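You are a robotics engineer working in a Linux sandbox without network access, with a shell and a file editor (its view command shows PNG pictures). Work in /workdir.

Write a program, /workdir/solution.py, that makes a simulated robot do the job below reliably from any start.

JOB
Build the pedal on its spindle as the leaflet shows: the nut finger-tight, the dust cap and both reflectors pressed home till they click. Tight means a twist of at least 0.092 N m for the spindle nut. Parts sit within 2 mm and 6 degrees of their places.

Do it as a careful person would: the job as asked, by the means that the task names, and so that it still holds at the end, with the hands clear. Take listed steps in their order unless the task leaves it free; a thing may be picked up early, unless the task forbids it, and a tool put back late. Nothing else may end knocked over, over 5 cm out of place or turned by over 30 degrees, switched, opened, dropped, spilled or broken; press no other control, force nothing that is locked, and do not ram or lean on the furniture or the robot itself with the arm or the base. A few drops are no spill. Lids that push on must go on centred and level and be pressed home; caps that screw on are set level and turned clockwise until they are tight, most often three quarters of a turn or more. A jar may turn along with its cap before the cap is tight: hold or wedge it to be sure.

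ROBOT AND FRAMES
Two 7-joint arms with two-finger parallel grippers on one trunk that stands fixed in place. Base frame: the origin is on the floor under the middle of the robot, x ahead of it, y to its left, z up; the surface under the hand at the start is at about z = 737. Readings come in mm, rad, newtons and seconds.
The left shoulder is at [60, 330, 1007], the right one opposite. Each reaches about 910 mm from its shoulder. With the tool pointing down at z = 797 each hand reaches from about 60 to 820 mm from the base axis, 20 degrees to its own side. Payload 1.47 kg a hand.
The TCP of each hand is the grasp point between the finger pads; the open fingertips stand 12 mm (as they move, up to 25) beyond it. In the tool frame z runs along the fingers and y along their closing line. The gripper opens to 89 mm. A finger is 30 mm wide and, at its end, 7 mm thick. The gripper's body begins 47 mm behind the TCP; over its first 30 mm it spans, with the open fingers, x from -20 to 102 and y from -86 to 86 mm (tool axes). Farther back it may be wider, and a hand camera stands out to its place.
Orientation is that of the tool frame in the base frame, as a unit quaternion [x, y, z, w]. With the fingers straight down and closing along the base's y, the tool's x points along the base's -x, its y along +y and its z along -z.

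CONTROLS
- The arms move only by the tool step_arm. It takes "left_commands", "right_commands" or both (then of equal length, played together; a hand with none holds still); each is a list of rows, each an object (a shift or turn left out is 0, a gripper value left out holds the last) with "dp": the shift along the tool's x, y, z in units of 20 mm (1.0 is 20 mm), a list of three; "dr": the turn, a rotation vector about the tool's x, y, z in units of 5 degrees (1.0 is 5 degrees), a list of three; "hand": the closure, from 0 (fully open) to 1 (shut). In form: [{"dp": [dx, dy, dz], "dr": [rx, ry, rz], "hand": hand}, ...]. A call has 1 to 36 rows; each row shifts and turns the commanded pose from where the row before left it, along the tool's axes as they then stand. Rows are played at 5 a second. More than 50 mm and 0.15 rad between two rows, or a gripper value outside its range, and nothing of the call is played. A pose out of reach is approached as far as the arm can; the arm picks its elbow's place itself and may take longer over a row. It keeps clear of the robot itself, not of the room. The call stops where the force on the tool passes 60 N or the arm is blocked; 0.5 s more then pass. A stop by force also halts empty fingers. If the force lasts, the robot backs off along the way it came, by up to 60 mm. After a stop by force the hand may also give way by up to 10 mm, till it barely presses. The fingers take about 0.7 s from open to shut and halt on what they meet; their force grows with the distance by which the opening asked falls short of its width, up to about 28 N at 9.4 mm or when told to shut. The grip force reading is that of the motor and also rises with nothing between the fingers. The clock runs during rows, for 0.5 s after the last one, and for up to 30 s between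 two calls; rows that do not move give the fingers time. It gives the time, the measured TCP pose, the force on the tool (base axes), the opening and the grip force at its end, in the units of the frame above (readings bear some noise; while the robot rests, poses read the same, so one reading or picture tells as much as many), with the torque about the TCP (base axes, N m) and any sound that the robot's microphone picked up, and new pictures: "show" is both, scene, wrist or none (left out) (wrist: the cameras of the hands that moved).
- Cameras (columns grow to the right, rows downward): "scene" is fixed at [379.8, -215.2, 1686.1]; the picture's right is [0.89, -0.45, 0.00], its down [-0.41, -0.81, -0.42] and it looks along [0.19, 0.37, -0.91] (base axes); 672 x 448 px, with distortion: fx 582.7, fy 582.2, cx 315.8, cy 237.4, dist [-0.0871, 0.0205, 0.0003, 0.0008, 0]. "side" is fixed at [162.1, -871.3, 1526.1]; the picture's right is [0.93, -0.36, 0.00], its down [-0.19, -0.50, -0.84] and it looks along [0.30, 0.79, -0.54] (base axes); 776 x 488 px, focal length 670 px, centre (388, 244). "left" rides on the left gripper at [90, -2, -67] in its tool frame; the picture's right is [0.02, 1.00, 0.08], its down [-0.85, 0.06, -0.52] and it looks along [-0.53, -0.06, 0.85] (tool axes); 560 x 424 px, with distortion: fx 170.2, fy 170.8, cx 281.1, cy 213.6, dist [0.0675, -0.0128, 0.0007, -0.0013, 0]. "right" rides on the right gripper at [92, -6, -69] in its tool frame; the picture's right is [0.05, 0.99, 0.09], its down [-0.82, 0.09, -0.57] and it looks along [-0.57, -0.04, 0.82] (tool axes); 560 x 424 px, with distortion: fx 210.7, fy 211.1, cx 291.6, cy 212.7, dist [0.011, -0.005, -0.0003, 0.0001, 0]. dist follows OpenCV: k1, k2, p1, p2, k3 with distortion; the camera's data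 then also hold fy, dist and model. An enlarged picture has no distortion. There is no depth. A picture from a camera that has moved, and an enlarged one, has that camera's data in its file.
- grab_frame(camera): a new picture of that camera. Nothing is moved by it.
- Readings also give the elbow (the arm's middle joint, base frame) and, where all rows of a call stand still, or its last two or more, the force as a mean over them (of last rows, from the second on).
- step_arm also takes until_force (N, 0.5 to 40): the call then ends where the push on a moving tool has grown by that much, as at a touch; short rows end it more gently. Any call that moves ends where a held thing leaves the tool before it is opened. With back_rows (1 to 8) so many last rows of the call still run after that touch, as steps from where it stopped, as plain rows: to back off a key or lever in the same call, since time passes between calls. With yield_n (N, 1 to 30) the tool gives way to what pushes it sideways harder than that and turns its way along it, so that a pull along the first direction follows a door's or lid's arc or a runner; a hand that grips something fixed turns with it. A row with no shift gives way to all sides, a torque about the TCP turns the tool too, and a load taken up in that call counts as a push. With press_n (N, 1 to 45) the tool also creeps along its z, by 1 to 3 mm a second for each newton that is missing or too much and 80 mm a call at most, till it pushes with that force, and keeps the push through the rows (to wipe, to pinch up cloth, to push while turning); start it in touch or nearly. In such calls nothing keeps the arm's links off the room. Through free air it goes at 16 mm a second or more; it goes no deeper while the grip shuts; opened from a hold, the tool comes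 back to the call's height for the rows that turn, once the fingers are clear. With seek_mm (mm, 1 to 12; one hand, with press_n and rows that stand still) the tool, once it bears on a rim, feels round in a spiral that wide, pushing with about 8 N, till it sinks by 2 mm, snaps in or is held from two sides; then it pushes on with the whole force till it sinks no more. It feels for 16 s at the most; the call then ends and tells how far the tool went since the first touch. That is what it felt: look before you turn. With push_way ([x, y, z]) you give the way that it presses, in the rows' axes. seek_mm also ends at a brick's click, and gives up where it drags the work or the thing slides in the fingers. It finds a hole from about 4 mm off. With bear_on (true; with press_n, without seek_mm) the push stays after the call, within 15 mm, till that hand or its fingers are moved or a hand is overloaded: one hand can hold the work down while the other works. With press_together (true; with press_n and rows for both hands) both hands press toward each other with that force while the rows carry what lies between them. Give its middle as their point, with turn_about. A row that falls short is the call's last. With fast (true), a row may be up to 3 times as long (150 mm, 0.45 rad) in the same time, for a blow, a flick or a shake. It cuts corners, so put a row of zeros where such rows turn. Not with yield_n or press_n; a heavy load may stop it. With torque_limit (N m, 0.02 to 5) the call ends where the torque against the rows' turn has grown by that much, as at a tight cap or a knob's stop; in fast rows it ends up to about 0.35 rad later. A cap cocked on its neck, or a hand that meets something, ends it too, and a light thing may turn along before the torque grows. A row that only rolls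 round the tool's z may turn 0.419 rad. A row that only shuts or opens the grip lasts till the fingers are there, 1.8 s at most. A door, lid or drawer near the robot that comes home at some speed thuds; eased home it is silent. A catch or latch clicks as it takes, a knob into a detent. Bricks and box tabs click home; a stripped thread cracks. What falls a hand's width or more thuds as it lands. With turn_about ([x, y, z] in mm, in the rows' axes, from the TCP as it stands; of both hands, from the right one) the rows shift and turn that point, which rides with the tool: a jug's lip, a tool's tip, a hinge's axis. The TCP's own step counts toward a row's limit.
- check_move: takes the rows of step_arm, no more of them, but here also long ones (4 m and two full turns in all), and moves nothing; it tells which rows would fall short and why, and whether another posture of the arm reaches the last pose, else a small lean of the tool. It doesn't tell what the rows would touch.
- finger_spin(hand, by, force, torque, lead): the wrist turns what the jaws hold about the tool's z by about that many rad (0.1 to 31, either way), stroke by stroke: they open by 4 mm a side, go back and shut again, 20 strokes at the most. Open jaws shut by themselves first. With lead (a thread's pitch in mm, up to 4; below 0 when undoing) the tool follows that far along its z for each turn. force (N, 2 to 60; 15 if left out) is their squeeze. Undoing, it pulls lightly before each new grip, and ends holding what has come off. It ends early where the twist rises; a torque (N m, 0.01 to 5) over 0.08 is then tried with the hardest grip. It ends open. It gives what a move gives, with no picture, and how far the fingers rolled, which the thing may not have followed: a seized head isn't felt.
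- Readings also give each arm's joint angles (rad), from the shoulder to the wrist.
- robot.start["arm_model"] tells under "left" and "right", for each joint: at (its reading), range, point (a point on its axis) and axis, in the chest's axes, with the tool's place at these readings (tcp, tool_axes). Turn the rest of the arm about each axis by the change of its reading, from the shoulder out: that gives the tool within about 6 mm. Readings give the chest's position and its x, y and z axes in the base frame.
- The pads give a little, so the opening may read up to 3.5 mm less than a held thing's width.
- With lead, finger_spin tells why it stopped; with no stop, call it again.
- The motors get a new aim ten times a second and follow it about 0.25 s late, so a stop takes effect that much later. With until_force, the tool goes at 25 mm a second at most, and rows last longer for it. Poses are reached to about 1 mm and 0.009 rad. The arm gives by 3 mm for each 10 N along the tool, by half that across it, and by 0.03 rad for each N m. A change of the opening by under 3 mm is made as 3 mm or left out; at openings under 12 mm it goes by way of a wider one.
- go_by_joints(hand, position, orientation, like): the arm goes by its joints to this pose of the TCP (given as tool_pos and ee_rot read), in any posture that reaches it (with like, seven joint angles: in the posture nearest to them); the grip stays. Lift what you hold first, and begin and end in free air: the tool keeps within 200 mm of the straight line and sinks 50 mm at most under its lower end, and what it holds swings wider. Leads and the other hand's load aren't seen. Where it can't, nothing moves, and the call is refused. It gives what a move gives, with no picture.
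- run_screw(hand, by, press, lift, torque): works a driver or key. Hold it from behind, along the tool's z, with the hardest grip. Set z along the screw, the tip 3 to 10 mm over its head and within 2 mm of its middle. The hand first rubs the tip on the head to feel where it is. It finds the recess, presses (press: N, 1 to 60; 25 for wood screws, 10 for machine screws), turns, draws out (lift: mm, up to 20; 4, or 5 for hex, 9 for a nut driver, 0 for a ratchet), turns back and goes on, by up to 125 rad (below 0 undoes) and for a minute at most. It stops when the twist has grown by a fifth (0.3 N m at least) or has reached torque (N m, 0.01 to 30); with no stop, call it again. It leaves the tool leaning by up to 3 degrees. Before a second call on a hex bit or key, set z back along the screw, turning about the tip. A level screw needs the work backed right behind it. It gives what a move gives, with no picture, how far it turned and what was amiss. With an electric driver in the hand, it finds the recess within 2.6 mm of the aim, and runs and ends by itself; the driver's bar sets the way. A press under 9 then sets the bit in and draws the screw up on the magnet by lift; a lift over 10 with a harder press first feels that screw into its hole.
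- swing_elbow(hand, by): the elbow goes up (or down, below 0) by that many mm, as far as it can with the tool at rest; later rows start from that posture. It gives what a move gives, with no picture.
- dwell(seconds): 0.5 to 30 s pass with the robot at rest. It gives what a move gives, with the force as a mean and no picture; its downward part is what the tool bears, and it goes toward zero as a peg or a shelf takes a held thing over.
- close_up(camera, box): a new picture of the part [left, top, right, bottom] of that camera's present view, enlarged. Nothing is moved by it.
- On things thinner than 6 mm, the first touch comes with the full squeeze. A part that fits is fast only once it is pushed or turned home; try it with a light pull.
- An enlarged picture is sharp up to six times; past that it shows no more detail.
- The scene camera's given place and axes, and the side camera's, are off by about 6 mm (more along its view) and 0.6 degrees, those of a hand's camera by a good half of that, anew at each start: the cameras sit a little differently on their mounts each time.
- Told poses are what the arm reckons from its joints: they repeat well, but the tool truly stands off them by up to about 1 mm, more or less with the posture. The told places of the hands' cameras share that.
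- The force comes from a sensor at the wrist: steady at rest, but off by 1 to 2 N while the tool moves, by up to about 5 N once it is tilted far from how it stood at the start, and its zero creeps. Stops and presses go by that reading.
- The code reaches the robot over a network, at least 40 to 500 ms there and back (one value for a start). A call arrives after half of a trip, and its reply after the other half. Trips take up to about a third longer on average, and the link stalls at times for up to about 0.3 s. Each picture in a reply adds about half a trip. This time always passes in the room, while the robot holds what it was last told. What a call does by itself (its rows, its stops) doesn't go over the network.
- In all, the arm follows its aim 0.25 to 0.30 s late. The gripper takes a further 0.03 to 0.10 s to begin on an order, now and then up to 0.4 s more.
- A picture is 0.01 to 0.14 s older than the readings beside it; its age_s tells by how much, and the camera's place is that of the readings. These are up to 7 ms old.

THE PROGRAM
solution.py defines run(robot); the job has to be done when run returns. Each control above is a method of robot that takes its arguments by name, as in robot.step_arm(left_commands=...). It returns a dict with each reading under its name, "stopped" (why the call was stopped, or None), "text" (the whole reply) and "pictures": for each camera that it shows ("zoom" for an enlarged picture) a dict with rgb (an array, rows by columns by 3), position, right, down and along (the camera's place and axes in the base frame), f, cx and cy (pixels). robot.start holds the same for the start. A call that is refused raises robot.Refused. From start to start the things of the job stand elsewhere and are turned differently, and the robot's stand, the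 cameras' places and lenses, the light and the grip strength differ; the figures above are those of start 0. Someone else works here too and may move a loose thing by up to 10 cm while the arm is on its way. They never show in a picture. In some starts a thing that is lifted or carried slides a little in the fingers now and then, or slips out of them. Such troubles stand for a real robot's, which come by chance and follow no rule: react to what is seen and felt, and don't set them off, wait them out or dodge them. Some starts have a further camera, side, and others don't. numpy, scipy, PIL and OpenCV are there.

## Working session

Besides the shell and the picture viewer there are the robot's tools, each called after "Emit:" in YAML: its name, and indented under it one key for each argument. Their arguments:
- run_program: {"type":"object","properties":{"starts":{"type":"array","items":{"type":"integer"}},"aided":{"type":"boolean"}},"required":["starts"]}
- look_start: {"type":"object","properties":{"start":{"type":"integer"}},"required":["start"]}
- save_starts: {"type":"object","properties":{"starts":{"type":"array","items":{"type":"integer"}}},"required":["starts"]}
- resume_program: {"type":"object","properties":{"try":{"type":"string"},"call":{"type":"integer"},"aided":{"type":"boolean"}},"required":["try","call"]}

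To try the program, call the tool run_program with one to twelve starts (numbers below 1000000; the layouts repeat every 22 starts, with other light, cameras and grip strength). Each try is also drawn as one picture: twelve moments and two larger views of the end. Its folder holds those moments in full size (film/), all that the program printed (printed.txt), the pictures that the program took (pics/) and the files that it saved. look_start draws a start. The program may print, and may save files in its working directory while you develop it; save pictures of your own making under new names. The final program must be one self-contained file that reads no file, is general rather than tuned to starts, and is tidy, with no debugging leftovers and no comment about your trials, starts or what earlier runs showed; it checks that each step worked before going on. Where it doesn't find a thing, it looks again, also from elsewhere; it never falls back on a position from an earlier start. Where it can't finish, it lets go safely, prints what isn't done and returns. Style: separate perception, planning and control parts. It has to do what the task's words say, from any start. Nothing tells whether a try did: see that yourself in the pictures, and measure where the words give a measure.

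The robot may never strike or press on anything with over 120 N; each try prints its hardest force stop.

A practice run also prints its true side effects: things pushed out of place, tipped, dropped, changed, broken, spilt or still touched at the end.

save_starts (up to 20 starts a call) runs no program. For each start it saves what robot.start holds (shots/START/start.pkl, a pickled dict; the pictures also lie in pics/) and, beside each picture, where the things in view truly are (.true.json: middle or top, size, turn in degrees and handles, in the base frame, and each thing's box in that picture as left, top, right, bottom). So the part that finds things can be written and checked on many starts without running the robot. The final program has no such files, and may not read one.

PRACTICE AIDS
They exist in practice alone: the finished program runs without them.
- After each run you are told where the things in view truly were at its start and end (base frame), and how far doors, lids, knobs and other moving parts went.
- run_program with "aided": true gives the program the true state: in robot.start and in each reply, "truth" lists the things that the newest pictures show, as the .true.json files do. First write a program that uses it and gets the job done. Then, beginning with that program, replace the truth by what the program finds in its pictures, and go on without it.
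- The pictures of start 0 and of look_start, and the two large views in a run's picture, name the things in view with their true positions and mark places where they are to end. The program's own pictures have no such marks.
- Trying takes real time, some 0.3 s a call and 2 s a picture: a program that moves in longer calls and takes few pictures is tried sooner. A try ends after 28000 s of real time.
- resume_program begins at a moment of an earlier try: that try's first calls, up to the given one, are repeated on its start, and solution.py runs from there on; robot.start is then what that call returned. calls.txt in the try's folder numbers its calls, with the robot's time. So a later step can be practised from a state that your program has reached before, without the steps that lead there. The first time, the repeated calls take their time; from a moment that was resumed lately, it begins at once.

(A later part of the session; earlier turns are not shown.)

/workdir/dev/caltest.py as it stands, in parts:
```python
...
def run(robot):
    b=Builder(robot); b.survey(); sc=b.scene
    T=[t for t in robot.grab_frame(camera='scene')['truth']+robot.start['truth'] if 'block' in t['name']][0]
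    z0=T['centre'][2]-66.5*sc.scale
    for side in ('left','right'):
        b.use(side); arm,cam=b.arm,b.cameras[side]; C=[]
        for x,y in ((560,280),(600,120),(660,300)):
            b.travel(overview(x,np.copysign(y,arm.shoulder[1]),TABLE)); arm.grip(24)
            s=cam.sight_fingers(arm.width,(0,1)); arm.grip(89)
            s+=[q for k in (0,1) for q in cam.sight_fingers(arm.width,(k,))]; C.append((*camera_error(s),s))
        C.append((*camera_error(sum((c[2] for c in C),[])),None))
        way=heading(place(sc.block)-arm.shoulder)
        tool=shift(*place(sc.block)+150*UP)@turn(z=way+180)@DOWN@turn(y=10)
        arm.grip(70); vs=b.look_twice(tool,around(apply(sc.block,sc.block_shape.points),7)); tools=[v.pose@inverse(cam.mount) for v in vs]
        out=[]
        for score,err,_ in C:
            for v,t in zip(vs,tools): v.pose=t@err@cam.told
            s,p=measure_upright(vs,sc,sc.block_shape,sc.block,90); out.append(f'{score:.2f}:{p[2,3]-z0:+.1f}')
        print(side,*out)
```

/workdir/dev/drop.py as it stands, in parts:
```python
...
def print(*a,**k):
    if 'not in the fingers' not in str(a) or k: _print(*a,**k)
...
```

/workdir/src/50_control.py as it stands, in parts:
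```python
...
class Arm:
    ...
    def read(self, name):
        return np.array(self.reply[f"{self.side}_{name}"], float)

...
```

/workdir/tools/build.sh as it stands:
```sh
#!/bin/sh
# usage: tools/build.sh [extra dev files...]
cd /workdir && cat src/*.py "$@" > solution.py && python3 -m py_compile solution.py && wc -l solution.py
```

Emit:
run_program:
  starts: [239,244,166,241,114,176,191,217]
  aided: true

```text
start 239: the program ran to its end; ended at 117 s after 92 calls; force stops 0; side effects: none; picture: runs/067_start239/film.png
truly, at the start (base frame, mm): pedal seal middle [574.0, -112.0, 758.0], turned -88.0 degrees; red sealed bearing middle [599.0, 155.0, 759.0], turned 73.0 degrees; pedal body middle [639.0, -128.0, 787.0], turned 160.0 degrees; green sealed bearing middle [665.0, 149.0, 760.0], turned -96.0 degrees; spindle nut middle [571.0, 47.0, 753.0], turned 160.0 degrees; dust cap middle [825.0, -181.0, 748.0], turned -125.0 degrees; pedal reflector middle [715.0, -111.0, 773.0], turned 77.0 degrees; pedal reflector middle [741.0, -114.0, 773.0], turned 93.0 degrees; spindle block middle [638.0, 16.0, 811.0], turned -96.0 degrees; pedal board middle [666.0, 14.0, 750.0], turned -96.0 degrees
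truly, at the end (base frame, mm): pedal seal middle [574.0, -112.0, 758.0], turned -88.0 degrees; red sealed bearing middle [599.0, 155.0, 759.0], turned 73.0 degrees; pedal body middle [639.0, -128.0, 787.0], turned 160.0 degrees; green sealed bearing middle [665.0, 149.0, 760.0], turned -96.0 degrees; spindle nut middle [571.0, 47.0, 753.0], turned 160.0 degrees; dust cap middle [825.0, -181.0, 748.0], turned -125.0 degrees; pedal reflector middle [715.0, -111.0, 773.0], turned 77.0 degrees; pedal reflector middle [741.0, -114.0, 773.0], turned 93.0 degrees; spindle block middle [638.0, 16.0, 811.0], turned -96.0 degrees; pedal board middle [666.0, 14.0, 750.0], turned -96.0 degrees; pedal leaflet middle [959.0, 27.0, 880.0], turned -88.0 degrees
left 0.39:+3.2 0.38:+3.8 0.38:+3.4 0.39:+3.5
right 0.56:-1.1 0.53:-1.5 0.54:-1.4 0.53:-1.4

start 244: the program ran to its end; ended at 117 s after 92 calls; force stops 0; side effects: none; picture: runs/067_start244/film.png
truly, at the start (base frame, mm): pedal seal middle [673.0, 142.0, 758.0], turned 71.0 degrees; red sealed bearing middle [606.0, 143.0, 759.0], turned -91.0 degrees; pedal body middle [616.0, 237.0, 777.0], turned -144.0 degrees; green sealed bearing middle [603.0, -141.0, 760.0], turned 87.0 degrees; spindle nut middle [518.0, 87.0, 741.0], turned 93.0 degrees; dust cap middle [516.0, 159.0, 747.0], turned 60.0 degrees; pedal reflector middle [754.0, -126.0, 774.0], turned 80.0 degrees; pedal reflector middle [759.0, -168.0, 774.0], turned 72.0 degrees; spindle block middle [659.0, 0.0, 814.0], turned -91.0 degrees
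truly, at the end (base frame, mm): pedal seal middle [673.0, 142.0, 758.0], turned 71.0 degrees; red sealed bearing middle [606.0, 143.0, 759.0], turned -91.0 degrees; pedal body middle [616.0, 237.0, 777.0], turned -144.0 degrees; green sealed bearing middle [603.0, -141.0, 760.0], turned 87.0 degrees; spindle nut middle [518.0, 87.0, 741.0], turned 93.0 degrees; dust cap middle [516.0, 159.0, 747.0], turned 60.0 degrees; pedal reflector middle [754.0, -126.0, 774.0], turned 80.0 degrees; pedal reflector middle [759.0, -168.0, 774.0], turned 72.0 degrees; spindle block middle [659.0, 0.0, 814.0], turned -91.0 degrees; pedal board middle [688.0, 0.0, 750.0], turned -91.0 degrees; pedal leaflet middle [942.0, 45.0, 865.0], turned -88.0 degrees
left 0.35:-4.0 0.34:-3.8 0.36:-4.0 0.34:-4.0
right 0.38:+2.3 0.54:+0.6 0.41:+1.5 0.42:+1.5

start 166: the program ran to its end; ended at 113 s after 94 calls; force stops 0; side effects: none; picture: runs/067_start166/film.png
truly, at the start (base frame, mm): pedal seal middle [600.0, 175.0, 755.0], turned -101.0 degrees; red sealed bearing middle [666.0, 163.0, 756.0], turned -83.0 degrees; pedal body middle [757.0, 168.0, 786.0], turned 48.0 degrees; green sealed bearing middle [547.0, -107.0, 757.0], turned -116.0 degrees; spindle nut middle [699.0, 119.0, 750.0], turned -111.0 degrees; dust cap middle [628.0, -154.0, 756.0], turned -167.0 degrees; pedal reflector middle [696.0, -95.0, 771.0], turned 96.0 degrees; pedal reflector middle [688.0, -146.0, 771.0], turned -91.0 degrees; spindle block middle [627.0, 24.0, 811.0], turned -101.0 degrees
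truly, at the end (base frame, mm): pedal seal middle [600.0, 175.0, 755.0], turned -101.0 degrees; red sealed bearing middle [666.0, 163.0, 756.0], turned -83.0 degrees; pedal body middle [757.0, 168.0, 786.0], turned 48.0 degrees; green sealed bearing middle [547.0, -107.0, 757.0], turned -116.0 degrees; spindle nut middle [699.0, 119.0, 750.0], turned -111.0 degrees; dust cap middle [628.0, -154.0, 756.0], turned -167.0 degrees; pedal reflector middle [696.0, -95.0, 771.0], turned 96.0 degrees; pedal reflector middle [688.0, -146.0, 771.0], turned -91.0 degrees; spindle block middle [627.0, 24.0, 811.0], turned -101.0 degrees; pedal board middle [656.0, 18.0, 746.0], turned -101.0 degrees; pedal leaflet middle [945.0, 25.0, 864.0], turned -91.0 degrees
left 0.35:+4.8 0.37:+4.4 0.37:+4.7 0.36:+4.7
right 0.54:+0.8 0.53:+1.0 0.52:+0.7 0.53:+0.8

start 241: the program ran to its end; ended at 121 s after 91 calls; force stops 0; side effects: none; picture: runs/067_start241/film.png
truly, at the start (base frame, mm): pedal seal middle [552.0, -49.0, 765.0], turned 78.0 degrees; red sealed bearing middle [530.0, 230.0, 766.0], turned -69.0 degrees; pedal body middle [728.0, 193.0, 795.0], turned -105.0 degrees; green sealed bearing middle [598.0, 236.0, 766.0], turned 101.0 degrees; spindle nut middle [502.0, 168.0, 759.0], turned -176.0 degrees; dust cap middle [675.0, 331.0, 753.0], turned -174.0 degrees; pedal reflector middle [708.0, 4.0, 780.0], turned 93.0 degrees; pedal reflector middle [717.0, -24.0, 780.0], turned 86.0 degrees; spindle block middle [594.0, 94.0, 819.0], turned -86.0 degrees; pedal board middle [623.0, 97.0, 756.0], turned -86.0 degrees
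truly, at the end (base frame, mm): pedal seal middle [552.0, -49.0, 765.0], turned 78.0 degrees; red sealed bearing middle [530.0, 230.0, 766.0], turned -69.0 degrees; pedal body middle [728.0, 193.0, 795.0], turned -105.0 degrees; green sealed bearing middle [598.0, 236.0, 766.0], turned 101.0 degrees; spindle nut middle [502.0, 168.0, 759.0], turned -176.0 degrees; dust cap middle [675.0, 331.0, 753.0], turned -174.0 degrees; pedal reflector middle [708.0, 4.0, 780.0], turned 93.0 degrees; pedal reflector middle [717.0, -24.0, 780.0], turned 86.0 degrees; spindle block middle [594.0, 94.0, 819.0], turned -86.0 degrees; pedal board middle [623.0, 97.0, 756.0], turned -86.0 degrees; pedal leaflet middle [907.0, 168.0, 872.0], turned -88.0 degrees
left 0.53:+1.9 0.53:+1.3 0.40:+2.7 0.48:+2.1
right 0.55:-0.5 0.56:-0.8 0.55:-0.9 0.54:-0.7

start 114: the program ran to its end; ended at 138 s after 92 calls; force stops 0; side effects: none; picture: runs/067_start114/film.png
truly, at the start (base frame, mm): pedal seal middle [573.0, 102.0, 755.0], turned 98.0 degrees; red sealed bearing middle [642.0, 99.0, 756.0], turned 65.0 degrees; pedal body middle [788.0, 149.0, 774.0], turned -96.0 degrees; green sealed bearing middle [559.0, -178.0, 757.0], turned 89.0 degrees; spindle nut middle [648.0, -135.0, 750.0], turned -100.0 degrees; dust cap middle [644.0, 140.0, 756.0], turned 137.0 degrees; pedal reflector middle [730.0, -159.0, 771.0], turned 82.0 degrees; pedal reflector middle [716.0, -207.0, 771.0], turned 113.0 degrees; spindle block middle [619.0, -41.0, 810.0], turned -93.0 degrees; pedal board middle [647.0, -42.0, 747.0], turned -93.0 degrees
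truly, at the end (base frame, mm): pedal seal middle [573.0, 102.0, 755.0], turned 98.0 degrees; red sealed bearing middle [642.0, 99.0, 756.0], turned 65.0 degrees; pedal body middle [788.0, 149.0, 774.0], turned -96.0 degrees; green sealed bearing middle [559.0, -178.0, 757.0], turned 89.0 degrees; spindle nut middle [648.0, -135.0, 750.0], turned -100.0 degrees; dust cap middle [644.0, 140.0, 756.0], turned 137.0 degrees; pedal reflector middle [730.0, -159.0, 771.0], turned 82.0 degrees; pedal reflector middle [716.0, -207.0, 771.0], turned 113.0 degrees; spindle block middle [619.0, -41.0, 810.0], turned -93.0 degrees; pedal board middle [647.0, -42.0, 747.0], turned -93.0 degrees; pedal leaflet middle [934.0, -43.0, 864.0], turned -95.0 degrees
left 0.38:+3.0 0.39:+3.1 0.36:+3.0 0.36:+3.0
right 0.54:-0.7 0.51:-0.3 0.55:-0.2 0.52:-0.4

start 176: the program ran to its end; ended at 115 s after 90 calls; force stops 0; side effects: none; picture: runs/067_start176/film.png
truly, at the start (base frame, mm): pedal seal middle [530.0, 157.0, 759.0], turned 93.0 degrees; red sealed bearing middle [603.0, 165.0, 760.0], turned 95.0 degrees; pedal body middle [441.0, -13.0, 753.0], turned -90.0 degrees; green sealed bearing middle [560.0, -131.0, 761.0], turned 94.0 degrees; spindle nut middle [530.0, -115.0, 754.0], turned -59.0 degrees; dust cap middle [640.0, 265.0, 748.0], turned -144.0 degrees; pedal reflector middle [696.0, -73.0, 775.0], turned 80.0 degrees; pedal reflector middle [741.0, -105.0, 775.0], turned -92.0 degrees; spindle block middle [600.0, 19.0, 815.0], turned -84.0 degrees; pedal board middle [630.0, 22.0, 750.0], turned -84.0 degrees
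truly, at the end (base frame, mm): pedal seal middle [530.0, 157.0, 759.0], turned 93.0 degrees; red sealed bearing middle [603.0, 165.0, 760.0], turned 95.0 degrees; pedal body middle [441.0, -13.0, 753.0], turned -90.0 degrees; green sealed bearing middle [560.0, -131.0, 761.0], turned 94.0 degrees; spindle nut middle [530.0, -115.0, 754.0], turned -59.0 degrees; dust cap middle [640.0, 265.0, 748.0], turned -144.0 degrees; pedal reflector middle [696.0, -73.0, 775.0], turned 80.0 degrees; pedal reflector middle [741.0, -105.0, 775.0], turned -92.0 degrees; spindle block middle [600.0, 19.0, 815.0], turned -84.0 degrees; pedal board middle [630.0, 22.0, 750.0], turned -84.0 degrees; pedal leaflet middle [889.0, 124.0, 866.0], turned -91.0 degrees
left 0.37:+4.4 0.38:+3.5 0.36:+4.2 0.37:+4.1
right 0.53:+0.5 0.50:+0.6 0.53:+0.6 0.50:+0.5

start 191: the program ran to its end; ended at 140 s after 89 calls; force stops 0; side effects: none; picture: runs/067_start191/film.png
truly, at the start (base frame, mm): pedal seal middle [567.0, -205.0, 771.0], turned 58.0 degrees; red sealed bearing middle [618.0, 88.0, 772.0], turned -73.0 degrees; pedal body middle [731.0, 135.0, 802.0], turned 134.0 degrees; green sealed bearing middle [551.0, 84.0, 772.0], turned -87.0 degrees; spindle nut middle [807.0, -15.0, 753.0], turned 7.0 degrees; dust cap middle [523.0, 41.0, 771.0], turned -33.0 degrees; pedal reflector middle [724.0, -140.0, 787.0], turned 89.0 degrees; pedal reflector middle [743.0, -211.0, 787.0], turned 78.0 degrees; spindle block middle [614.0, -57.0, 827.0], turned -87.0 degrees; pedal board middle [644.0, -55.0, 762.0], turned -87.0 degrees
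truly, at the end (base frame, mm): pedal seal middle [567.0, -205.0, 771.0], turned 58.0 degrees; red sealed bearing middle [618.0, 88.0, 772.0], turned -73.0 degrees; pedal body middle [731.0, 135.0, 802.0], turned 134.0 degrees; green sealed bearing middle [551.0, 84.0, 772.0], turned -87.0 degrees; spindle nut middle [807.0, -15.0, 753.0], turned 7.0 degrees; dust cap middle [523.0, 41.0, 771.0], turned -33.0 degrees; pedal reflector middle [724.0, -140.0, 787.0], turned 89.0 degrees; pedal reflector middle [743.0, -211.0, 787.0], turned 78.0 degrees; spindle block middle [614.0, -57.0, 827.0], turned -87.0 degrees; pedal board middle [644.0, -55.0, 762.0], turned -87.0 degrees; pedal leaflet middle [944.0, -43.0, 892.0], turned -87.0 degrees
left 0.54:+0.4 0.55:+0.5 0.56:+0.6 0.53:+0.5
right 0.38:-2.7 0.51:-1.0 0.39:-2.2 0.40:-2.0

start 217: the program ran to its end; ended at 113 s after 94 calls; force stops 0; side effects: none; picture: runs/067_start217/film.png
truly, at the start (base frame, mm): pedal seal middle [574.0, -112.0, 758.0], turned -88.0 degrees; red sealed bearing middle [599.0, 155.0, 759.0], turned 73.0 degrees; pedal body middle [639.0, -127.0, 787.0], turned 160.0 degrees; green sealed bearing middle [665.0, 149.0, 760.0], turned -96.0 degrees; spindle nut middle [571.0, 47.0, 753.0], turned 160.0 degrees; dust cap middle [825.0, -181.0, 748.0], turned -125.0 degrees; pedal reflector middle [715.0, -111.0, 773.0], turned 77.0 degrees; pedal reflector middle [741.0, -114.0, 773.0], turned 93.0 degrees; spindle block middle [638.0, 17.0, 811.0], turned -96.0 degrees; pedal board middle [666.0, 14.0, 750.0], turned -96.0 degrees
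truly, at the end (base frame, mm): pedal seal middle [574.0, -112.0, 758.0], turned -88.0 degrees; red sealed bearing middle [599.0, 155.0, 759.0], turned 73.0 degrees; pedal body middle [639.0, -127.0, 787.0], turned 160.0 degrees; green sealed bearing middle [665.0, 149.0, 760.0], turned -96.0 degrees; spindle nut middle [571.0, 47.0, 753.0], turned 160.0 degrees; dust cap middle [825.0, -181.0, 748.0], turned -125.0 degrees; pedal reflector middle [715.0, -111.0, 773.0], turned 77.0 degrees; pedal reflector middle [741.0, -114.0, 773.0], turned 93.0 degrees; spindle block middle [638.0, 17.0, 811.0], turned -96.0 degrees; pedal board middle [666.0, 14.0, 750.0], turned -96.0 degrees; pedal leaflet middle [959.0, 27.0, 880.0], turned -88.0 degrees
left 0.49:-0.5 0.52:-0.6 0.52:-0.6 0.49:-0.5
right 0.44:+1.8 0.42:+1.9 0.41:+1.9 0.41:+2.1
```

```bash
cd /workdir && python3 - <<'E'
s=open('dev/caltest.py').read()
s=s.replace("        out=[]\n","""        out=[]; import pickle
        pk=lambda v:(dict(rgb=v.rgb.astype(np.uint8),f=v.focal,cx=v.centre[0]+.5,cy=v.centre[1]+.5))
        pickle.dump(dict(told=cam.told,sight=[[(pk(v),p) for v,p in c[2]] for c in C[:3]],views=[pk(v) for v in vs],tools=tools,width=arm.width,block=sc.block,scale=sc.scale,z0=z0,xy=T['centre'][:2]),open(f'cal_{side}.pkl','wb'))
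""").replace("        print(side,*out)\n","")
open('dev/caltest.py','w').write(s)
E
tools/build.sh dev/caltest.py
```

```text
2375 solution.py
```

Emit:
run_program:
  starts: [239,244,166,241,114,176,191,217]
  aided: true

```text
start 239: the program ran to its end; ended at 119 s after 93 calls; force stops 0; side effects: none; picture: runs/068_start239/film.png
truly, at the start (base frame, mm): pedal seal middle [574.0, -112.0, 758.0], turned -88.0 degrees; red sealed bearing middle [599.0, 155.0, 759.0], turned 73.0 degrees; pedal body middle [639.0, -128.0, 787.0], turned 160.0 degrees; green sealed bearing middle [665.0, 149.0, 760.0], turned -96.0 degrees; spindle nut middle [571.0, 47.0, 753.0], turned 160.0 degrees; dust cap middle [825.0, -181.0, 748.0], turned -125.0 degrees; pedal reflector middle [715.0, -111.0, 773.0], turned 77.0 degrees; pedal reflector middle [741.0, -114.0, 773.0], turned 93.0 degrees; spindle block middle [638.0, 16.0, 811.0], turned -96.0 degrees; pedal board middle [666.0, 14.0, 750.0], turned -96.0 degrees
truly, at the end (base frame, mm): pedal seal middle [574.0, -112.0, 758.0], turned -88.0 degrees; red sealed bearing middle [599.0, 155.0, 759.0], turned 73.0 degrees; pedal body middle [639.0, -128.0, 787.0], turned 160.0 degrees; green sealed bearing middle [665.0, 149.0, 760.0], turned -96.0 degrees; spindle nut middle [571.0, 47.0, 753.0], turned 160.0 degrees; dust cap middle [825.0, -181.0, 748.0], turned -125.0 degrees; pedal reflector middle [715.0, -111.0, 773.0], turned 77.0 degrees; pedal reflector middle [741.0, -114.0, 773.0], turned 93.0 degrees; spindle block middle [638.0, 16.0, 811.0], turned -96.0 degrees; pedal board middle [666.0, 14.0, 750.0], turned -96.0 degrees; pedal leaflet middle [959.0, 27.0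, 880.0], turned -88.0 degrees

start 244: the program ran to its end; ended at 120 s after 91 calls; force stops 0; side effects: none; picture: runs/068_start244/film.png
truly, at the start (base frame, mm): pedal seal middle [673.0, 142.0, 758.0], turned 71.0 degrees; red sealed bearing middle [606.0, 143.0, 759.0], turned -91.0 degrees; pedal body middle [616.0, 237.0, 777.0], turned -144.0 degrees; green sealed bearing middle [603.0, -141.0, 760.0], turned 87.0 degrees; spindle nut middle [518.0, 87.0, 741.0], turned 93.0 degrees; dust cap middle [516.0, 159.0, 747.0], turned 60.0 degrees; pedal reflector middle [754.0, -126.0, 774.0], turned 80.0 degrees; pedal reflector middle [759.0, -168.0, 774.0], turned 72.0 degrees; spindle block middle [659.0, 0.0, 814.0], turned -91.0 degrees
truly, at the end (base frame, mm): pedal seal middle [673.0, 142.0, 758.0], turned 71.0 degrees; red sealed bearing middle [606.0, 143.0, 759.0], turned -91.0 degrees; pedal body middle [616.0, 237.0, 777.0], turned -144.0 degrees; green sealed bearing middle [603.0, -141.0, 760.0], turned 87.0 degrees; spindle nut middle [518.0, 87.0, 741.0], turned 93.0 degrees; dust cap middle [516.0, 159.0, 747.0], turned 60.0 degrees; pedal reflector middle [754.0, -126.0, 774.0], turned 80.0 degrees; pedal reflector middle [759.0, -168.0, 774.0], turned 72.0 degrees; spindle block middle [659.0, 0.0, 814.0], turned -91.0 degrees; pedal board middle [688.0, 0.0, 750.0], turned -91.0 degrees; pedal leaflet middle [942.0, 45.0, 865.0], turned -88.0 degrees

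start 166: the program ran to its end; ended at 111 s after 93 calls; force stops 0; side effects: none; picture: runs/068_start166/film.png
truly, at the start (base frame, mm): pedal seal middle [600.0, 175.0, 755.0], turned -101.0 degrees; red sealed bearing middle [666.0, 163.0, 756.0], turned -83.0 degrees; pedal body middle [757.0, 168.0, 786.0], turned 48.0 degrees; green sealed bearing middle [547.0, -107.0, 757.0], turned -116.0 degrees; spindle nut middle [699.0, 119.0, 750.0], turned -111.0 degrees; dust cap middle [628.0, -154.0, 756.0], turned -167.0 degrees; pedal reflector middle [696.0, -95.0, 771.0], turned 96.0 degrees; pedal reflector middle [688.0, -146.0, 771.0], turned -91.0 degrees; spindle block middle [627.0, 24.0, 811.0], turned -101.0 degrees
truly, at the end (base frame, mm): pedal seal middle [600.0, 175.0, 755.0], turned -101.0 degrees; red sealed bearing middle [666.0, 163.0, 756.0], turned -83.0 degrees; pedal body middle [757.0, 168.0, 786.0], turned 48.0 degrees; green sealed bearing middle [547.0, -107.0, 757.0], turned -116.0 degrees; spindle nut middle [699.0, 119.0, 750.0], turned -111.0 degrees; dust cap middle [628.0, -154.0, 756.0], turned -167.0 degrees; pedal reflector middle [696.0, -95.0, 771.0], turned 96.0 degrees; pedal reflector middle [688.0, -146.0, 771.0], turned -91.0 degrees; spindle block middle [627.0, 24.0, 811.0], turned -101.0 degrees; pedal board middle [656.0, 18.0, 746.0], turned -101.0 degrees; pedal leaflet middle [945.0, 25.0, 864.0], turned -91.0 degrees

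start 241: the program ran to its end; ended at 120 s after 92 calls; force stops 0; side effects: none; picture: runs/068_start241/film.png
truly, at the start (base frame, mm): pedal seal middle [552.0, -49.0, 765.0], turned 78.0 degrees; red sealed bearing middle [530.0, 230.0, 766.0], turned -69.0 degrees; pedal body middle [728.0, 193.0, 795.0], turned -105.0 degrees; green sealed bearing middle [598.0, 236.0, 766.0], turned 101.0 degrees; spindle nut middle [502.0, 168.0, 759.0], turned -176.0 degrees; dust cap middle [675.0, 331.0, 753.0], turned -174.0 degrees; pedal reflector middle [708.0, 4.0, 780.0], turned 93.0 degrees; pedal reflector middle [717.0, -24.0, 780.0], turned 86.0 degrees; spindle block middle [594.0, 94.0, 819.0], turned -86.0 degrees; pedal board middle [623.0, 97.0, 756.0], turned -86.0 degrees
truly, at the end (base frame, mm): pedal seal middle [552.0, -49.0, 765.0], turned 78.0 degrees; red sealed bearing middle [530.0, 230.0, 766.0], turned -69.0 degrees; pedal body middle [728.0, 193.0, 795.0], turned -105.0 degrees; green sealed bearing middle [598.0, 236.0, 766.0], turned 101.0 degrees; spindle nut middle [502.0, 168.0, 759.0], turned -176.0 degrees; dust cap middle [675.0, 331.0, 753.0], turned -174.0 degrees; pedal reflector middle [708.0, 4.0, 780.0], turned 93.0 degrees; pedal reflector middle [717.0, -24.0, 780.0], turned 86.0 degrees; spindle block middle [594.0, 94.0, 819.0], turned -86.0 degrees; pedal board middle [623.0, 97.0, 756.0], turned -86.0 degrees; pedal leaflet middle [907.0, 168.0, 872.0], turned -88.0 degrees

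start 114: the program ran to its end; ended at 135 s after 91 calls; force stops 0; side effects: none; picture: runs/068_start114/film.png
truly, at the start (base frame, mm): pedal seal middle [573.0, 102.0, 755.0], turned 98.0 degrees; red sealed bearing middle [642.0, 99.0, 756.0], turned 65.0 degrees; pedal body middle [788.0, 149.0, 774.0], turned -96.0 degrees; green sealed bearing middle [559.0, -178.0, 757.0], turned 89.0 degrees; spindle nut middle [648.0, -135.0, 750.0], turned -100.0 degrees; dust cap middle [644.0, 140.0, 756.0], turned 137.0 degrees; pedal reflector middle [730.0, -159.0, 771.0], turned 82.0 degrees; pedal reflector middle [716.0, -207.0, 771.0], turned 113.0 degrees; spindle block middle [619.0, -41.0, 810.0], turned -93.0 degrees; pedal board middle [647.0, -42.0, 747.0], turned -93.0 degrees
truly, at the end (base frame, mm): pedal seal middle [573.0, 102.0, 755.0], turned 98.0 degrees; red sealed bearing middle [642.0, 99.0, 756.0], turned 65.0 degrees; pedal body middle [788.0, 149.0, 774.0], turned -96.0 degrees; green sealed bearing middle [559.0, -178.0, 757.0], turned 89.0 degrees; spindle nut middle [648.0, -135.0, 750.0], turned -100.0 degrees; dust cap middle [644.0, 140.0, 756.0], turned 137.0 degrees; pedal reflector middle [730.0, -159.0, 771.0], turned 82.0 degrees; pedal reflector middle [716.0, -207.0, 771.0], turned 113.0 degrees; spindle block middle [619.0, -41.0, 810.0], turned -93.0 degrees; pedal board middle [647.0, -42.0, 747.0], turned -93.0 degrees; pedal leaflet middle [934.0, -43.0, 864.0], turned -95.0 degrees

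start 176: the program ran to its end; ended at 118 s after 92 calls; force stops 0; side effects: none; picture: runs/068_start176/film.png
truly, at the start (base frame, mm): pedal seal middle [530.0, 157.0, 759.0], turned 93.0 degrees; red sealed bearing middle [603.0, 165.0, 760.0], turned 95.0 degrees; pedal body middle [441.0, -13.0, 753.0], turned -90.0 degrees; green sealed bearing middle [560.0, -131.0, 761.0], turned 94.0 degrees; spindle nut middle [530.0, -115.0, 754.0], turned -59.0 degrees; dust cap middle [640.0, 265.0, 748.0], turned -144.0 degrees; pedal reflector middle [696.0, -73.0, 775.0], turned 80.0 degrees; pedal reflector middle [741.0, -105.0, 775.0], turned -92.0 degrees; spindle block middle [600.0, 19.0, 815.0], turned -84.0 degrees; pedal board middle [630.0, 22.0, 750.0], turned -84.0 degrees
truly, at the end (base frame, mm): pedal seal middle [530.0, 157.0, 759.0], turned 93.0 degrees; red sealed bearing middle [603.0, 165.0, 760.0], turned 95.0 degrees; pedal body middle [441.0, -13.0, 753.0], turned -90.0 degrees; green sealed bearing middle [560.0, -131.0, 761.0], turned 94.0 degrees; spindle nut middle [530.0, -115.0, 754.0], turned -59.0 degrees; dust cap middle [640.0, 265.0, 748.0], turned -144.0 degrees; pedal reflector middle [696.0, -73.0, 775.0], turned 80.0 degrees; pedal reflector middle [741.0, -105.0, 775.0], turned -92.0 degrees; spindle block middle [600.0, 19.0, 815.0], turned -84.0 degrees; pedal board middle [630.0, 22.0, 750.0], turned -84.0 degrees; pedal leaflet middle [889.0, 124.0, 866.0], turned -91.0 degrees

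start 191: the program ran to its end; ended at 140 s after 90 calls; force stops 0; side effects: none; picture: runs/068_start191/film.png
truly, at the start (base frame, mm): pedal seal middle [567.0, -205.0, 771.0], turned 58.0 degrees; red sealed bearing middle [618.0, 88.0, 772.0], turned -73.0 degrees; pedal body middle [731.0, 135.0, 802.0], turned 134.0 degrees; green sealed bearing middle [551.0, 84.0, 772.0], turned -87.0 degrees; spindle nut middle [807.0, -15.0, 753.0], turned 7.0 degrees; dust cap middle [523.0, 41.0, 771.0], turned -33.0 degrees; pedal reflector middle [724.0, -140.0, 787.0], turned 89.0 degrees; pedal reflector middle [743.0, -211.0, 787.0], turned 78.0 degrees; spindle block middle [614.0, -57.0, 827.0], turned -87.0 degrees; pedal board middle [644.0, -55.0, 762.0], turned -87.0 degrees
truly, at the end (base frame, mm): pedal seal middle [567.0, -205.0, 771.0], turned 58.0 degrees; red sealed bearing middle [618.0, 88.0, 772.0], turned -73.0 degrees; pedal body middle [731.0, 135.0, 802.0], turned 134.0 degrees; green sealed bearing middle [551.0, 84.0, 772.0], turned -87.0 degrees; spindle nut middle [807.0, -15.0, 753.0], turned 7.0 degrees; dust cap middle [523.0, 41.0, 771.0], turned -33.0 degrees; pedal reflector middle [724.0, -140.0, 787.0], turned 89.0 degrees; pedal reflector middle [743.0, -211.0, 787.0], turned 78.0 degrees; spindle block middle [614.0, -57.0, 827.0], turned -87.0 degrees; pedal board middle [644.0, -55.0, 762.0], turned -87.0 degrees; pedal leaflet middle [944.0, -43.0, 892.0], turned -87.0 degrees

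start 217: the program ran to its end; ended at 116 s after 93 calls; force stops 0; side effects: none; picture: runs/068_start217/film.png
truly, at the start (base frame, mm): pedal seal middle [574.0, -112.0, 758.0], turned -88.0 degrees; red sealed bearing middle [599.0, 155.0, 759.0], turned 73.0 degrees; pedal body middle [639.0, -127.0, 787.0], turned 160.0 degrees; green sealed bearing middle [665.0, 149.0, 760.0], turned -96.0 degrees; spindle nut middle [571.0, 47.0, 753.0], turned 160.0 degrees; dust cap middle [825.0, -181.0, 748.0], turned -125.0 degrees; pedal reflector middle [715.0, -111.0, 773.0], turned 77.0 degrees; pedal reflector middle [741.0, -114.0, 773.0], turned 93.0 degrees; spindle block middle [638.0, 17.0, 811.0], turned -96.0 degrees; pedal board middle [666.0, 14.0, 750.0], turned -96.0 degrees
truly, at the end (base frame, mm): pedal seal middle [574.0, -112.0, 758.0], turned -88.0 degrees; red sealed bearing middle [599.0, 155.0, 759.0], turned 73.0 degrees; pedal body middle [639.0, -127.0, 787.0], turned 160.0 degrees; green sealed bearing middle [665.0, 149.0, 760.0], turned -96.0 degrees; spindle nut middle [571.0, 47.0, 753.0], turned 160.0 degrees; dust cap middle [825.0, -181.0, 748.0], turned -125.0 degrees; pedal reflector middle [715.0, -111.0, 773.0], turned 77.0 degrees; pedal reflector middle [741.0, -114.0, 773.0], turned 93.0 degrees; spindle block middle [638.0, 17.0, 811.0], turned -96.0 degrees; pedal board middle [666.0, 14.0, 750.0], turned -96.0 degrees; pedal leaflet middle [959.0, 27.0, 880.0], turned -88.0 degrees
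```

```bash
cd /workdir && ls && ls src dev tools && wc -l src/*.py && cat src/30_vision.py
```

```text
__pycache__
dev
pics
runs
shots
solution.py
solution_065.bak
src
src_040.bak
src_041.bak
src_044.bak
src_047.bak
src_053.bak
src_054.bak
src_060.bak
src_064.bak
src_066.bak
start0
tools
dev:
_probe.py
_state.py
_x.py
base.py
caltest.py
dead.py
dead2.py
drop.py
e1.py
e2.py
e3.py
e4.py
e5.py
e6.py
e7.py
emptycheck.py
fixcheck.py
heldcheck.py
heldstat.py
log.py
m0.py
m1.py
m2.py
m3.py
m4.py
m5.py
m6.py
meas.py
odd.py
off.py
only_survey.py
orangestat.py
plancheck.py
reccheck.py
sizecheck.py
t1.py
t_elbow.py
t_flip.py
t_green.py
t_hard.py
t_probe.py
t_reach.py
t_twist.py
view.py

src:
00_head.py
10_geometry.py
20_shapes.py
25_kit.py
30_vision.py
35_perception.py
40_planning.py
50_control.py
60_job.py

tools:
build.sh
ed.py
lf.sh
lg.sh
lq.sh
mont.py
state.py
truth.py
    23 src/00_head.py
   104 src/10_geometry.py
   256 src/20_shapes.py
   213 src/25_kit.py
   181 src/30_vision.py
   439 src/35_perception.py
   384 src/40_planning.py
   247 src/50_control.py
   506 src/60_job.py
  2353 total


# ---------------------------------------------------------------------------------------------
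# Perception: matching shapes to pictures
# ---------------------------------------------------------------------------------------------

class View:
    """A picture without distortion, the pose of its camera, and the (shape, pose) of each finger in it."""

    def __init__(self, picture, pose, blockers=()):
        self.rgb = picture["rgb"].astype(np.float32)
        self.size = np.array(self.rgb.shape[1::-1])
        self.focal, self.centre = picture["f"], np.array([picture["cx"], picture["cy"]]) - 0.5
        self.pose, self.blockers = pose, list(blockers)
        self.fields = {}

    @property
    def eye(self):
        return place(self.pose)

    def grain(self, points):
        """The size of a pixel at these points."""
        return np.maximum((points - self.eye) @ self.pose[:3, 2], 1.0) / self.focal

    def project(self, points):
        return ((points - self.eye) @ self.pose[:3, :2]) / self.grain(points)[..., None] + self.centre

    def cast(self, pixels, point, normal=UP):
        """Where the rays through these pixels meet a plane."""
        rays = (pixels - self.centre) / self.focal @ self.pose[:3, :2].T + self.pose[:3, 2]
        return self.eye + rays * ((point - self.eye) @ normal / (rays @ normal))[..., None]

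    def shows(self, points):
        pixels = self.project(points)
        return ((pixels > 3) & (pixels < self.size - 4)).all(-1)

    def edge_field(self, shrink):
        """Edges of the shrunk picture as complex numbers: twice their direction, and a strength up to 1."""
        if shrink not in self.fields:
            small = cv2.resize(self.rgb, None, fx=1 / shrink, fy=1 / shrink, interpolation=cv2.INTER_AREA)
            small = 22 * np.sqrt(cv2.GaussianBlur(small, (0, 0), 0.5 + 0.5 / shrink) + 10)
            slope = (cv2.Scharr(small, -1, 1, 0) + 1j * cv2.Scharr(small, -1, 0, 1)) / 32
            field = (slope ** 2).sum(-1)
            self.fields[shrink] = (field / (abs(field) + 25)).astype(np.complex64)
        return self.fields[shrink]


def sample(image, pixels):
    pixels = np.asarray(pixels, np.float32)
    return cv2.remap(image, pixels[..., 0], pixels[..., 1], cv2.INTER_LINEAR, borderMode=cv2.BORDER_REPLICATE)


def unblocked(view, points, blockers=()):
    """Which points are in the picture and not behind one of the blockers, each a (shape, pose)."""
    seen = view.shows(points)
    for shape, pose in [*view.blockers, *blockers]:
        back = inverse(pose)
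        seen[seen] = ~shape.hides(apply(back, points[seen]), apply(back, view.eye))
    return seen


class Trace:
    """The edges that a shape in a given pose should show in one view."""

    def __init__(self, view, shape, pose, blockers=()):
        points, tangents, contour = shape.outline(apply(inverse(pose), view.eye))
        points = apply(pose, points)
        seen = unblocked(view, points, blockers)
        self.view, self.points, self.tangents = view, points[seen], tangents[seen] @ pose[:3, :3].T
        foreshortening = length(np.cross(unit(self.tangents), unit(self.points - view.eye)))
        self.weights = np.where(contour[seen], 1.0, 0.5) * foreshortening

    def drawn(self, motion=np.eye(4)):
        """The moved points, their pixels and the edges' normals in the picture."""
        points = apply(motion, self.points)
        pixels = self.view.project(points)
        along = self.view.project(apply(motion, self.points + 0.1 * self.tangents)) - pixels
        return points, pixels, unit(along[:, ::-1] * [1, -1])

    def best_shift(self, shrink, reach):
        """How well the edges agree with the picture (up to 1) at the best shift within reach, in pixels."""
        if len(self.points) < 8:
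            return 0.0, np.zeros(2)
        some = np.linspace(0, len(self.points) - 1, min(len(self.points), 200)).astype(int)
        _, pixels, normals = self.drawn()
        cols, rows = ((pixels[some] + 0.5) / shrink).astype(int).T
        steps = int(np.ceil(reach / shrink))
        field = np.pad(self.view.edge_field(shrink), (steps, steps + 1))
        windows = np.lib.stride_tricks.sliding_window_view(field, (2 * steps + 1,) * 2)[rows, cols]
        expected = self.weights[some] * (normals[some] @ [1, -1j]) ** 2 / self.weights[some].sum()
        scores = np.einsum("i,ijk->jk", expected.astype(np.complex64), windows).real
        row, col = np.unravel_index(scores.argmax(), scores.shape)
        return float(scores[row, col]), (np.array([col, row]) - steps) * shrink

    def gaps(self, motion, reach):
        """For each moved point: itself, the way across its edge, the mm to the picture's edge, and a weight."""
        points, pixels, normals = self.drawn(motion)
        grain = self.view.grain(points)
        step, ticks = max(reach / np.median(grain) / 8, 0.35), np.arange(-9, 10)
        image = cv2.GaussianBlur(self.view.rgb, (0, 0), max(0.6, 0.7 * step))
        line = pixels[:, None] + step * ticks[:, None] * normals[:, None]
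        colours = sum(sample(image, line + side * normals[:, None, ::-1] * [1, -1]) for side in (-2, 0, 2)) / 3
        slope = length(colours[:, 2:] - colours[:, :-2]) / (2 * step)
        before, here, after = slope[:, :-2], slope[:, 1:-1], slope[:, 2:]
        peaks = here * ((here >= after) & (here > before))
        best = np.arange(len(points)), np.argmax(np.sqrt(peaks) * np.exp(-0.5 * (ticks[2:-2] / 6) ** 2), 1)
        between = 0.5 * (before - after)[best] / np.minimum((before - 2 * here + after)[best], -1e-6)
        gaps = (ticks[2:-2][best[1]] + np.clip(between, -0.5, 0.5)) * step * grain
        strength = (peaks[best] * max(1.0, step)) ** 2
        weights = self.weights * strength / (strength + 9) / (1 + (gaps / (2.8 * step * grain)) ** 2) ** 2
        across = normals @ self.view.pose[:3, :2].T
        across -= np.outer(dot(normals, pixels - self.view.centre) / self.view.focal, self.view.pose[:3, 2])
        return points, across, gaps, weights / (0.025 + 1.6 * grain ** 2)


def fit(traces, pivot, spread, reach):
    """The motion that lays the traces on the pictures' edges, found within about reach mm.

    The spread tells how far it may go: shifts along and turns about the pivot's axes, and growth.
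    """
    spread, values = np.append(spread, [1e-6] * (7 - len(spread))), np.zeros(7)
    traces = [trace for trace in traces if len(trace.points) >= 8]
    motion, back = np.eye(4), inverse(pivot)
    for now in np.geomspace(reach, 0.25, 7) if traces else ():
        points, across, gaps, weights = map(np.concatenate, zip(*[trace.gaps(motion, now) for trace in traces]))
        points, across = apply(back, points) - values[:3], across @ pivot[:3, :3]
        slopes = np.column_stack([across, np.radians(np.cross(points, across)), dot(points, across)]) * spread
        normal = slopes.T @ (slopes * weights[:, None]) + np.eye(7)
        values += spread * np.linalg.solve(normal, slopes.T @ (weights * gaps) - values / spread)
        motion = pivot @ nudge(values) @ grown(1 + values[6]) @ back
    return motion


def agreement(view, shape, pose, blockers=()):
    """How well the picture shows the shape in just this pose, from about 0 to 1."""
    shrink = max(1, round(0.3 / view.grain(apply(pose, shape.middle))))
    return Trace(view, shape, pose, blockers).best_shift(shrink, 0)[0]


def refine(views, shape, pose, spread, reach, blockers=(), axes=np.eye(4)):
    """The pose that fits these views best, starting from one that is nearly right."""
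    for now in (reach, min(reach, 0.6)):
        pivot = placed(axes, apply(pose, shape.middle))
        pose = fit([Trace(view, shape, pose, blockers) for view in views], pivot, spread, now) @ pose
    return pose


def match(view, shape, guesses, radius, spread, blockers=(), axes=np.eye(4), level=True):
    """Slides each guess up to radius mm, level or across the view, and refines the best: (agreement, pose)."""
    found = []
    for guess in guesses:
        middle = apply(guess, shape.middle)
        grain = view.grain(middle)
        shrink = max(1, round(np.clip(shape.radius / 32, 0.45, 5) / grain))
        score, offset = Trace(view, shape, guess, blockers).best_shift(shrink, radius / grain)
        target = view.cast(view.project(middle) + offset, middle, UP if level else unit(middle - view.eye))
        found.append((score, shift(*target - middle) @ guess, 2.2 * shrink * grain))
    poses = [refine([view], shape, pose, spread, reach, blockers, axes)
             for _, pose, reach in sorted(found, key=lambda entry: -entry[0])[:3]]
    return best_of((agreement(view, shape, pose, blockers), pose) for pose in poses)


def camera_error(sightings):
    """The motion that takes a hand camera from its told pose to its true one, in the tool frame.

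    Each sighting is a view in the tool frame and the pose of a finger that it shows.
    """
    rows, wanted = [], []
    for view, pose in sightings:
        trace = Trace(view, finger_shape(), pose)
        middle = trace.points.mean(0)
        grain = view.grain(middle)
        _, offset = trace.best_shift(max(1, round(0.8 / grain)), 11 / grain)
        seen = view.cast(view.project(middle) + offset, middle, unit(middle - view.eye))
        rows.append(np.eye(3) - np.outer(*[unit(seen - view.eye)] * 2))
        wanted.append(rows[-1] @ (seen - middle))
    motion = shift(*np.linalg.lstsq(np.vstack(rows), np.concatenate(wanted), rcond=None)[0])
    for reach in (2.0, 0.6):
        traces = [Trace(view, finger_shape(), motion @ pose) for view, pose in sightings]
        motion = fit(traces, traces[0].view.pose, [4, 4, 4, 0.2, 0.2, 0.2], reach) @ motion
    return min(agreement(view, finger_shape(), motion @ pose) for view, pose in sightings), inverse(motion)
```

```bash
cd /workdir && cat dev/caltest.py && cat dev/view.py && cat tools/build.sh && ls runs | tail -12
```

```text
# ---- dev: calibrates each camera at all three places, and measures the block's height with each result ----
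def run(robot):
    b=Builder(robot); b.survey(); sc=b.scene
    T=[t for t in robot.grab_frame(camera='scene')['truth']+robot.start['truth'] if 'block' in t['name']][0]
    z0=T['centre'][2]-66.5*sc.scale
    for side in ('left','right'):
        b.use(side); arm,cam=b.arm,b.cameras[side]; C=[]
        for x,y in ((560,280),(600,120),(660,300)):
            b.travel(overview(x,np.copysign(y,arm.shoulder[1]),TABLE)); arm.grip(24)
            s=cam.sight_fingers(arm.width,(0,1)); arm.grip(89)
            s+=[q for k in (0,1) for q in cam.sight_fingers(arm.width,(k,))]; C.append((*camera_error(s),s))
        C.append((*camera_error(sum((c[2] for c in C),[])),None))
        way=heading(place(sc.block)-arm.shoulder)
        tool=shift(*place(sc.block)+150*UP)@turn(z=way+180)@DOWN@turn(y=10)
        arm.grip(70); vs=b.look_twice(tool,around(apply(sc.block,sc.block_shape.points),7)); tools=[v.pose@inverse(cam.mount) for v in vs]
        out=[]; import pickle
        pk=lambda v:(dict(rgb=v.rgb.astype(np.uint8),f=v.focal,cx=v.centre[0]+.5,cy=v.centre[1]+.5))
        pickle.dump(dict(told=cam.told,sight=[[(pk(v),p) for v,p in c[2]] for c in C[:3]],views=[pk(v) for v in vs],tools=tools,width=arm.width,block=sc.block,scale=sc.scale,z0=z0,xy=T['centre'][:2]),open(f'cal_{side}.pkl','wb'))
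        for score,err,_ in C:
            for v,t in zip(vs,tools): v.pose=t@err@cam.told
            s,p=measure_upright(vs,sc,sc.block_shape,sc.block,90); out.append(f'{score:.2f}:{p[2,3]-z0:+.1f}')
import sys,glob,pickle,time,os
os.environ['OMP_NUM_THREADS']='1'
exec(''.join(open(f).read() for f in sorted(glob.glob('/workdir/src/*.py'))))
from PIL import Image
np.set_printoptions(precision=2,suppress=True,linewidth=200)
def rundir(r):
    """'22/50' -> runs/022_start50"""
    a,b=r.split('/'); return glob.glob(f'/workdir/runs/{int(a):03d}_*start{b}')[0]
def getview(r,n):
    d=pickle.load(open(f'{rundir(r)}/v{n:03d}.pkl','rb'))
    rgb=cv2.imdecode(d['jpg'],1); tool=d['tool']
    bl=fingers(tool,d['width'])+[(s,tool) for s in hand_shapes(round(d['width']))[:5]]
    v=View(dict(rgb=rgb,f=d['f'],cx=d['c'][0]+.5,cy=d['c'][1]+.5),d['pose'],bl); v.n=n; v.d=d; v.tool=tool
    return v
def getscene(v):
    s=v.d['scene']; sc=Scene(s['block'],s['scale']); sc.leaflet=s['leaflet']; sc.board=s.get('board',s['block'])
    for p,(pose,m) in zip(sc.parts,s['parts']): p.pose=pose; p.mounted=m
    return sc
def overlay(v,items,size=None,text=''):
    im=v.rgb.astype(np.uint8).copy()
    for sh,pose in items:
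        for p in Trace(v,sh,pose).drawn()[1]: cv2.circle(im,tuple(np.round(p*16).astype(int)),14,(0,255,0),-1,cv2.LINE_AA,4)
    if size: im=cv2.resize(im,(size,size*3//4),interpolation=cv2.INTER_AREA)
    cv2.putText(im,f'v{v.n} {text}',(4,14),0,.45,(255,255,0),1,cv2.LINE_AA)
    return im
def sheet(ims,cols,out='/tmp/a.png'):
    ims=list(ims)
    while len(ims)%cols: ims.append(ims[0]*0)
    Image.fromarray(np.vstack([np.hstack(ims[i:i+cols]) for i in range(0,len(ims),cols)])).save(out)
def P(p): return 'None' if p is None else f"{place(p)} yaw {heading(p[:3,0]):.1f} tilt {tilt(p):.1f}"
if __name__=='__main__':
    # view.py cols width run/start:n,n,n ...   (negative n: no overlay)
    cols,size=int(sys.argv[1]),int(sys.argv[2]); ims=[]
    for a in sys.argv[3:]:
        r,ns=a.split(':'); F=pickle.load(open(rundir(r)+'/fits.pkl','rb'))
        for n in map(int,ns.split(',')):
            v=getview(r,abs(n)); items=[]; t=''
            if n>0 and v.d['scene']:
                sc=getscene(v); S={p.name:p.shape for p in sc.parts}; S['block']=sc.block_shape
                for k,(pose,s) in F.get(n,{}).items(): items.append((S[k],pose)); t+=f' {k[:6]} {s:.2f}'
            ims.append(overlay(v,items,size,t))
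    sheet(ims,cols)
#!/bin/sh
# usage: tools/build.sh [extra dev files...]
cd /workdir && cat src/*.py "$@" > solution.py && python3 -m py_compile solution.py && wc -l solution.py
067_start217
067_start239
067_start241
067_start244
068_start114
068_start166
068_start176
068_start191
068_start217
068_start239
068_start241
068_start244
```

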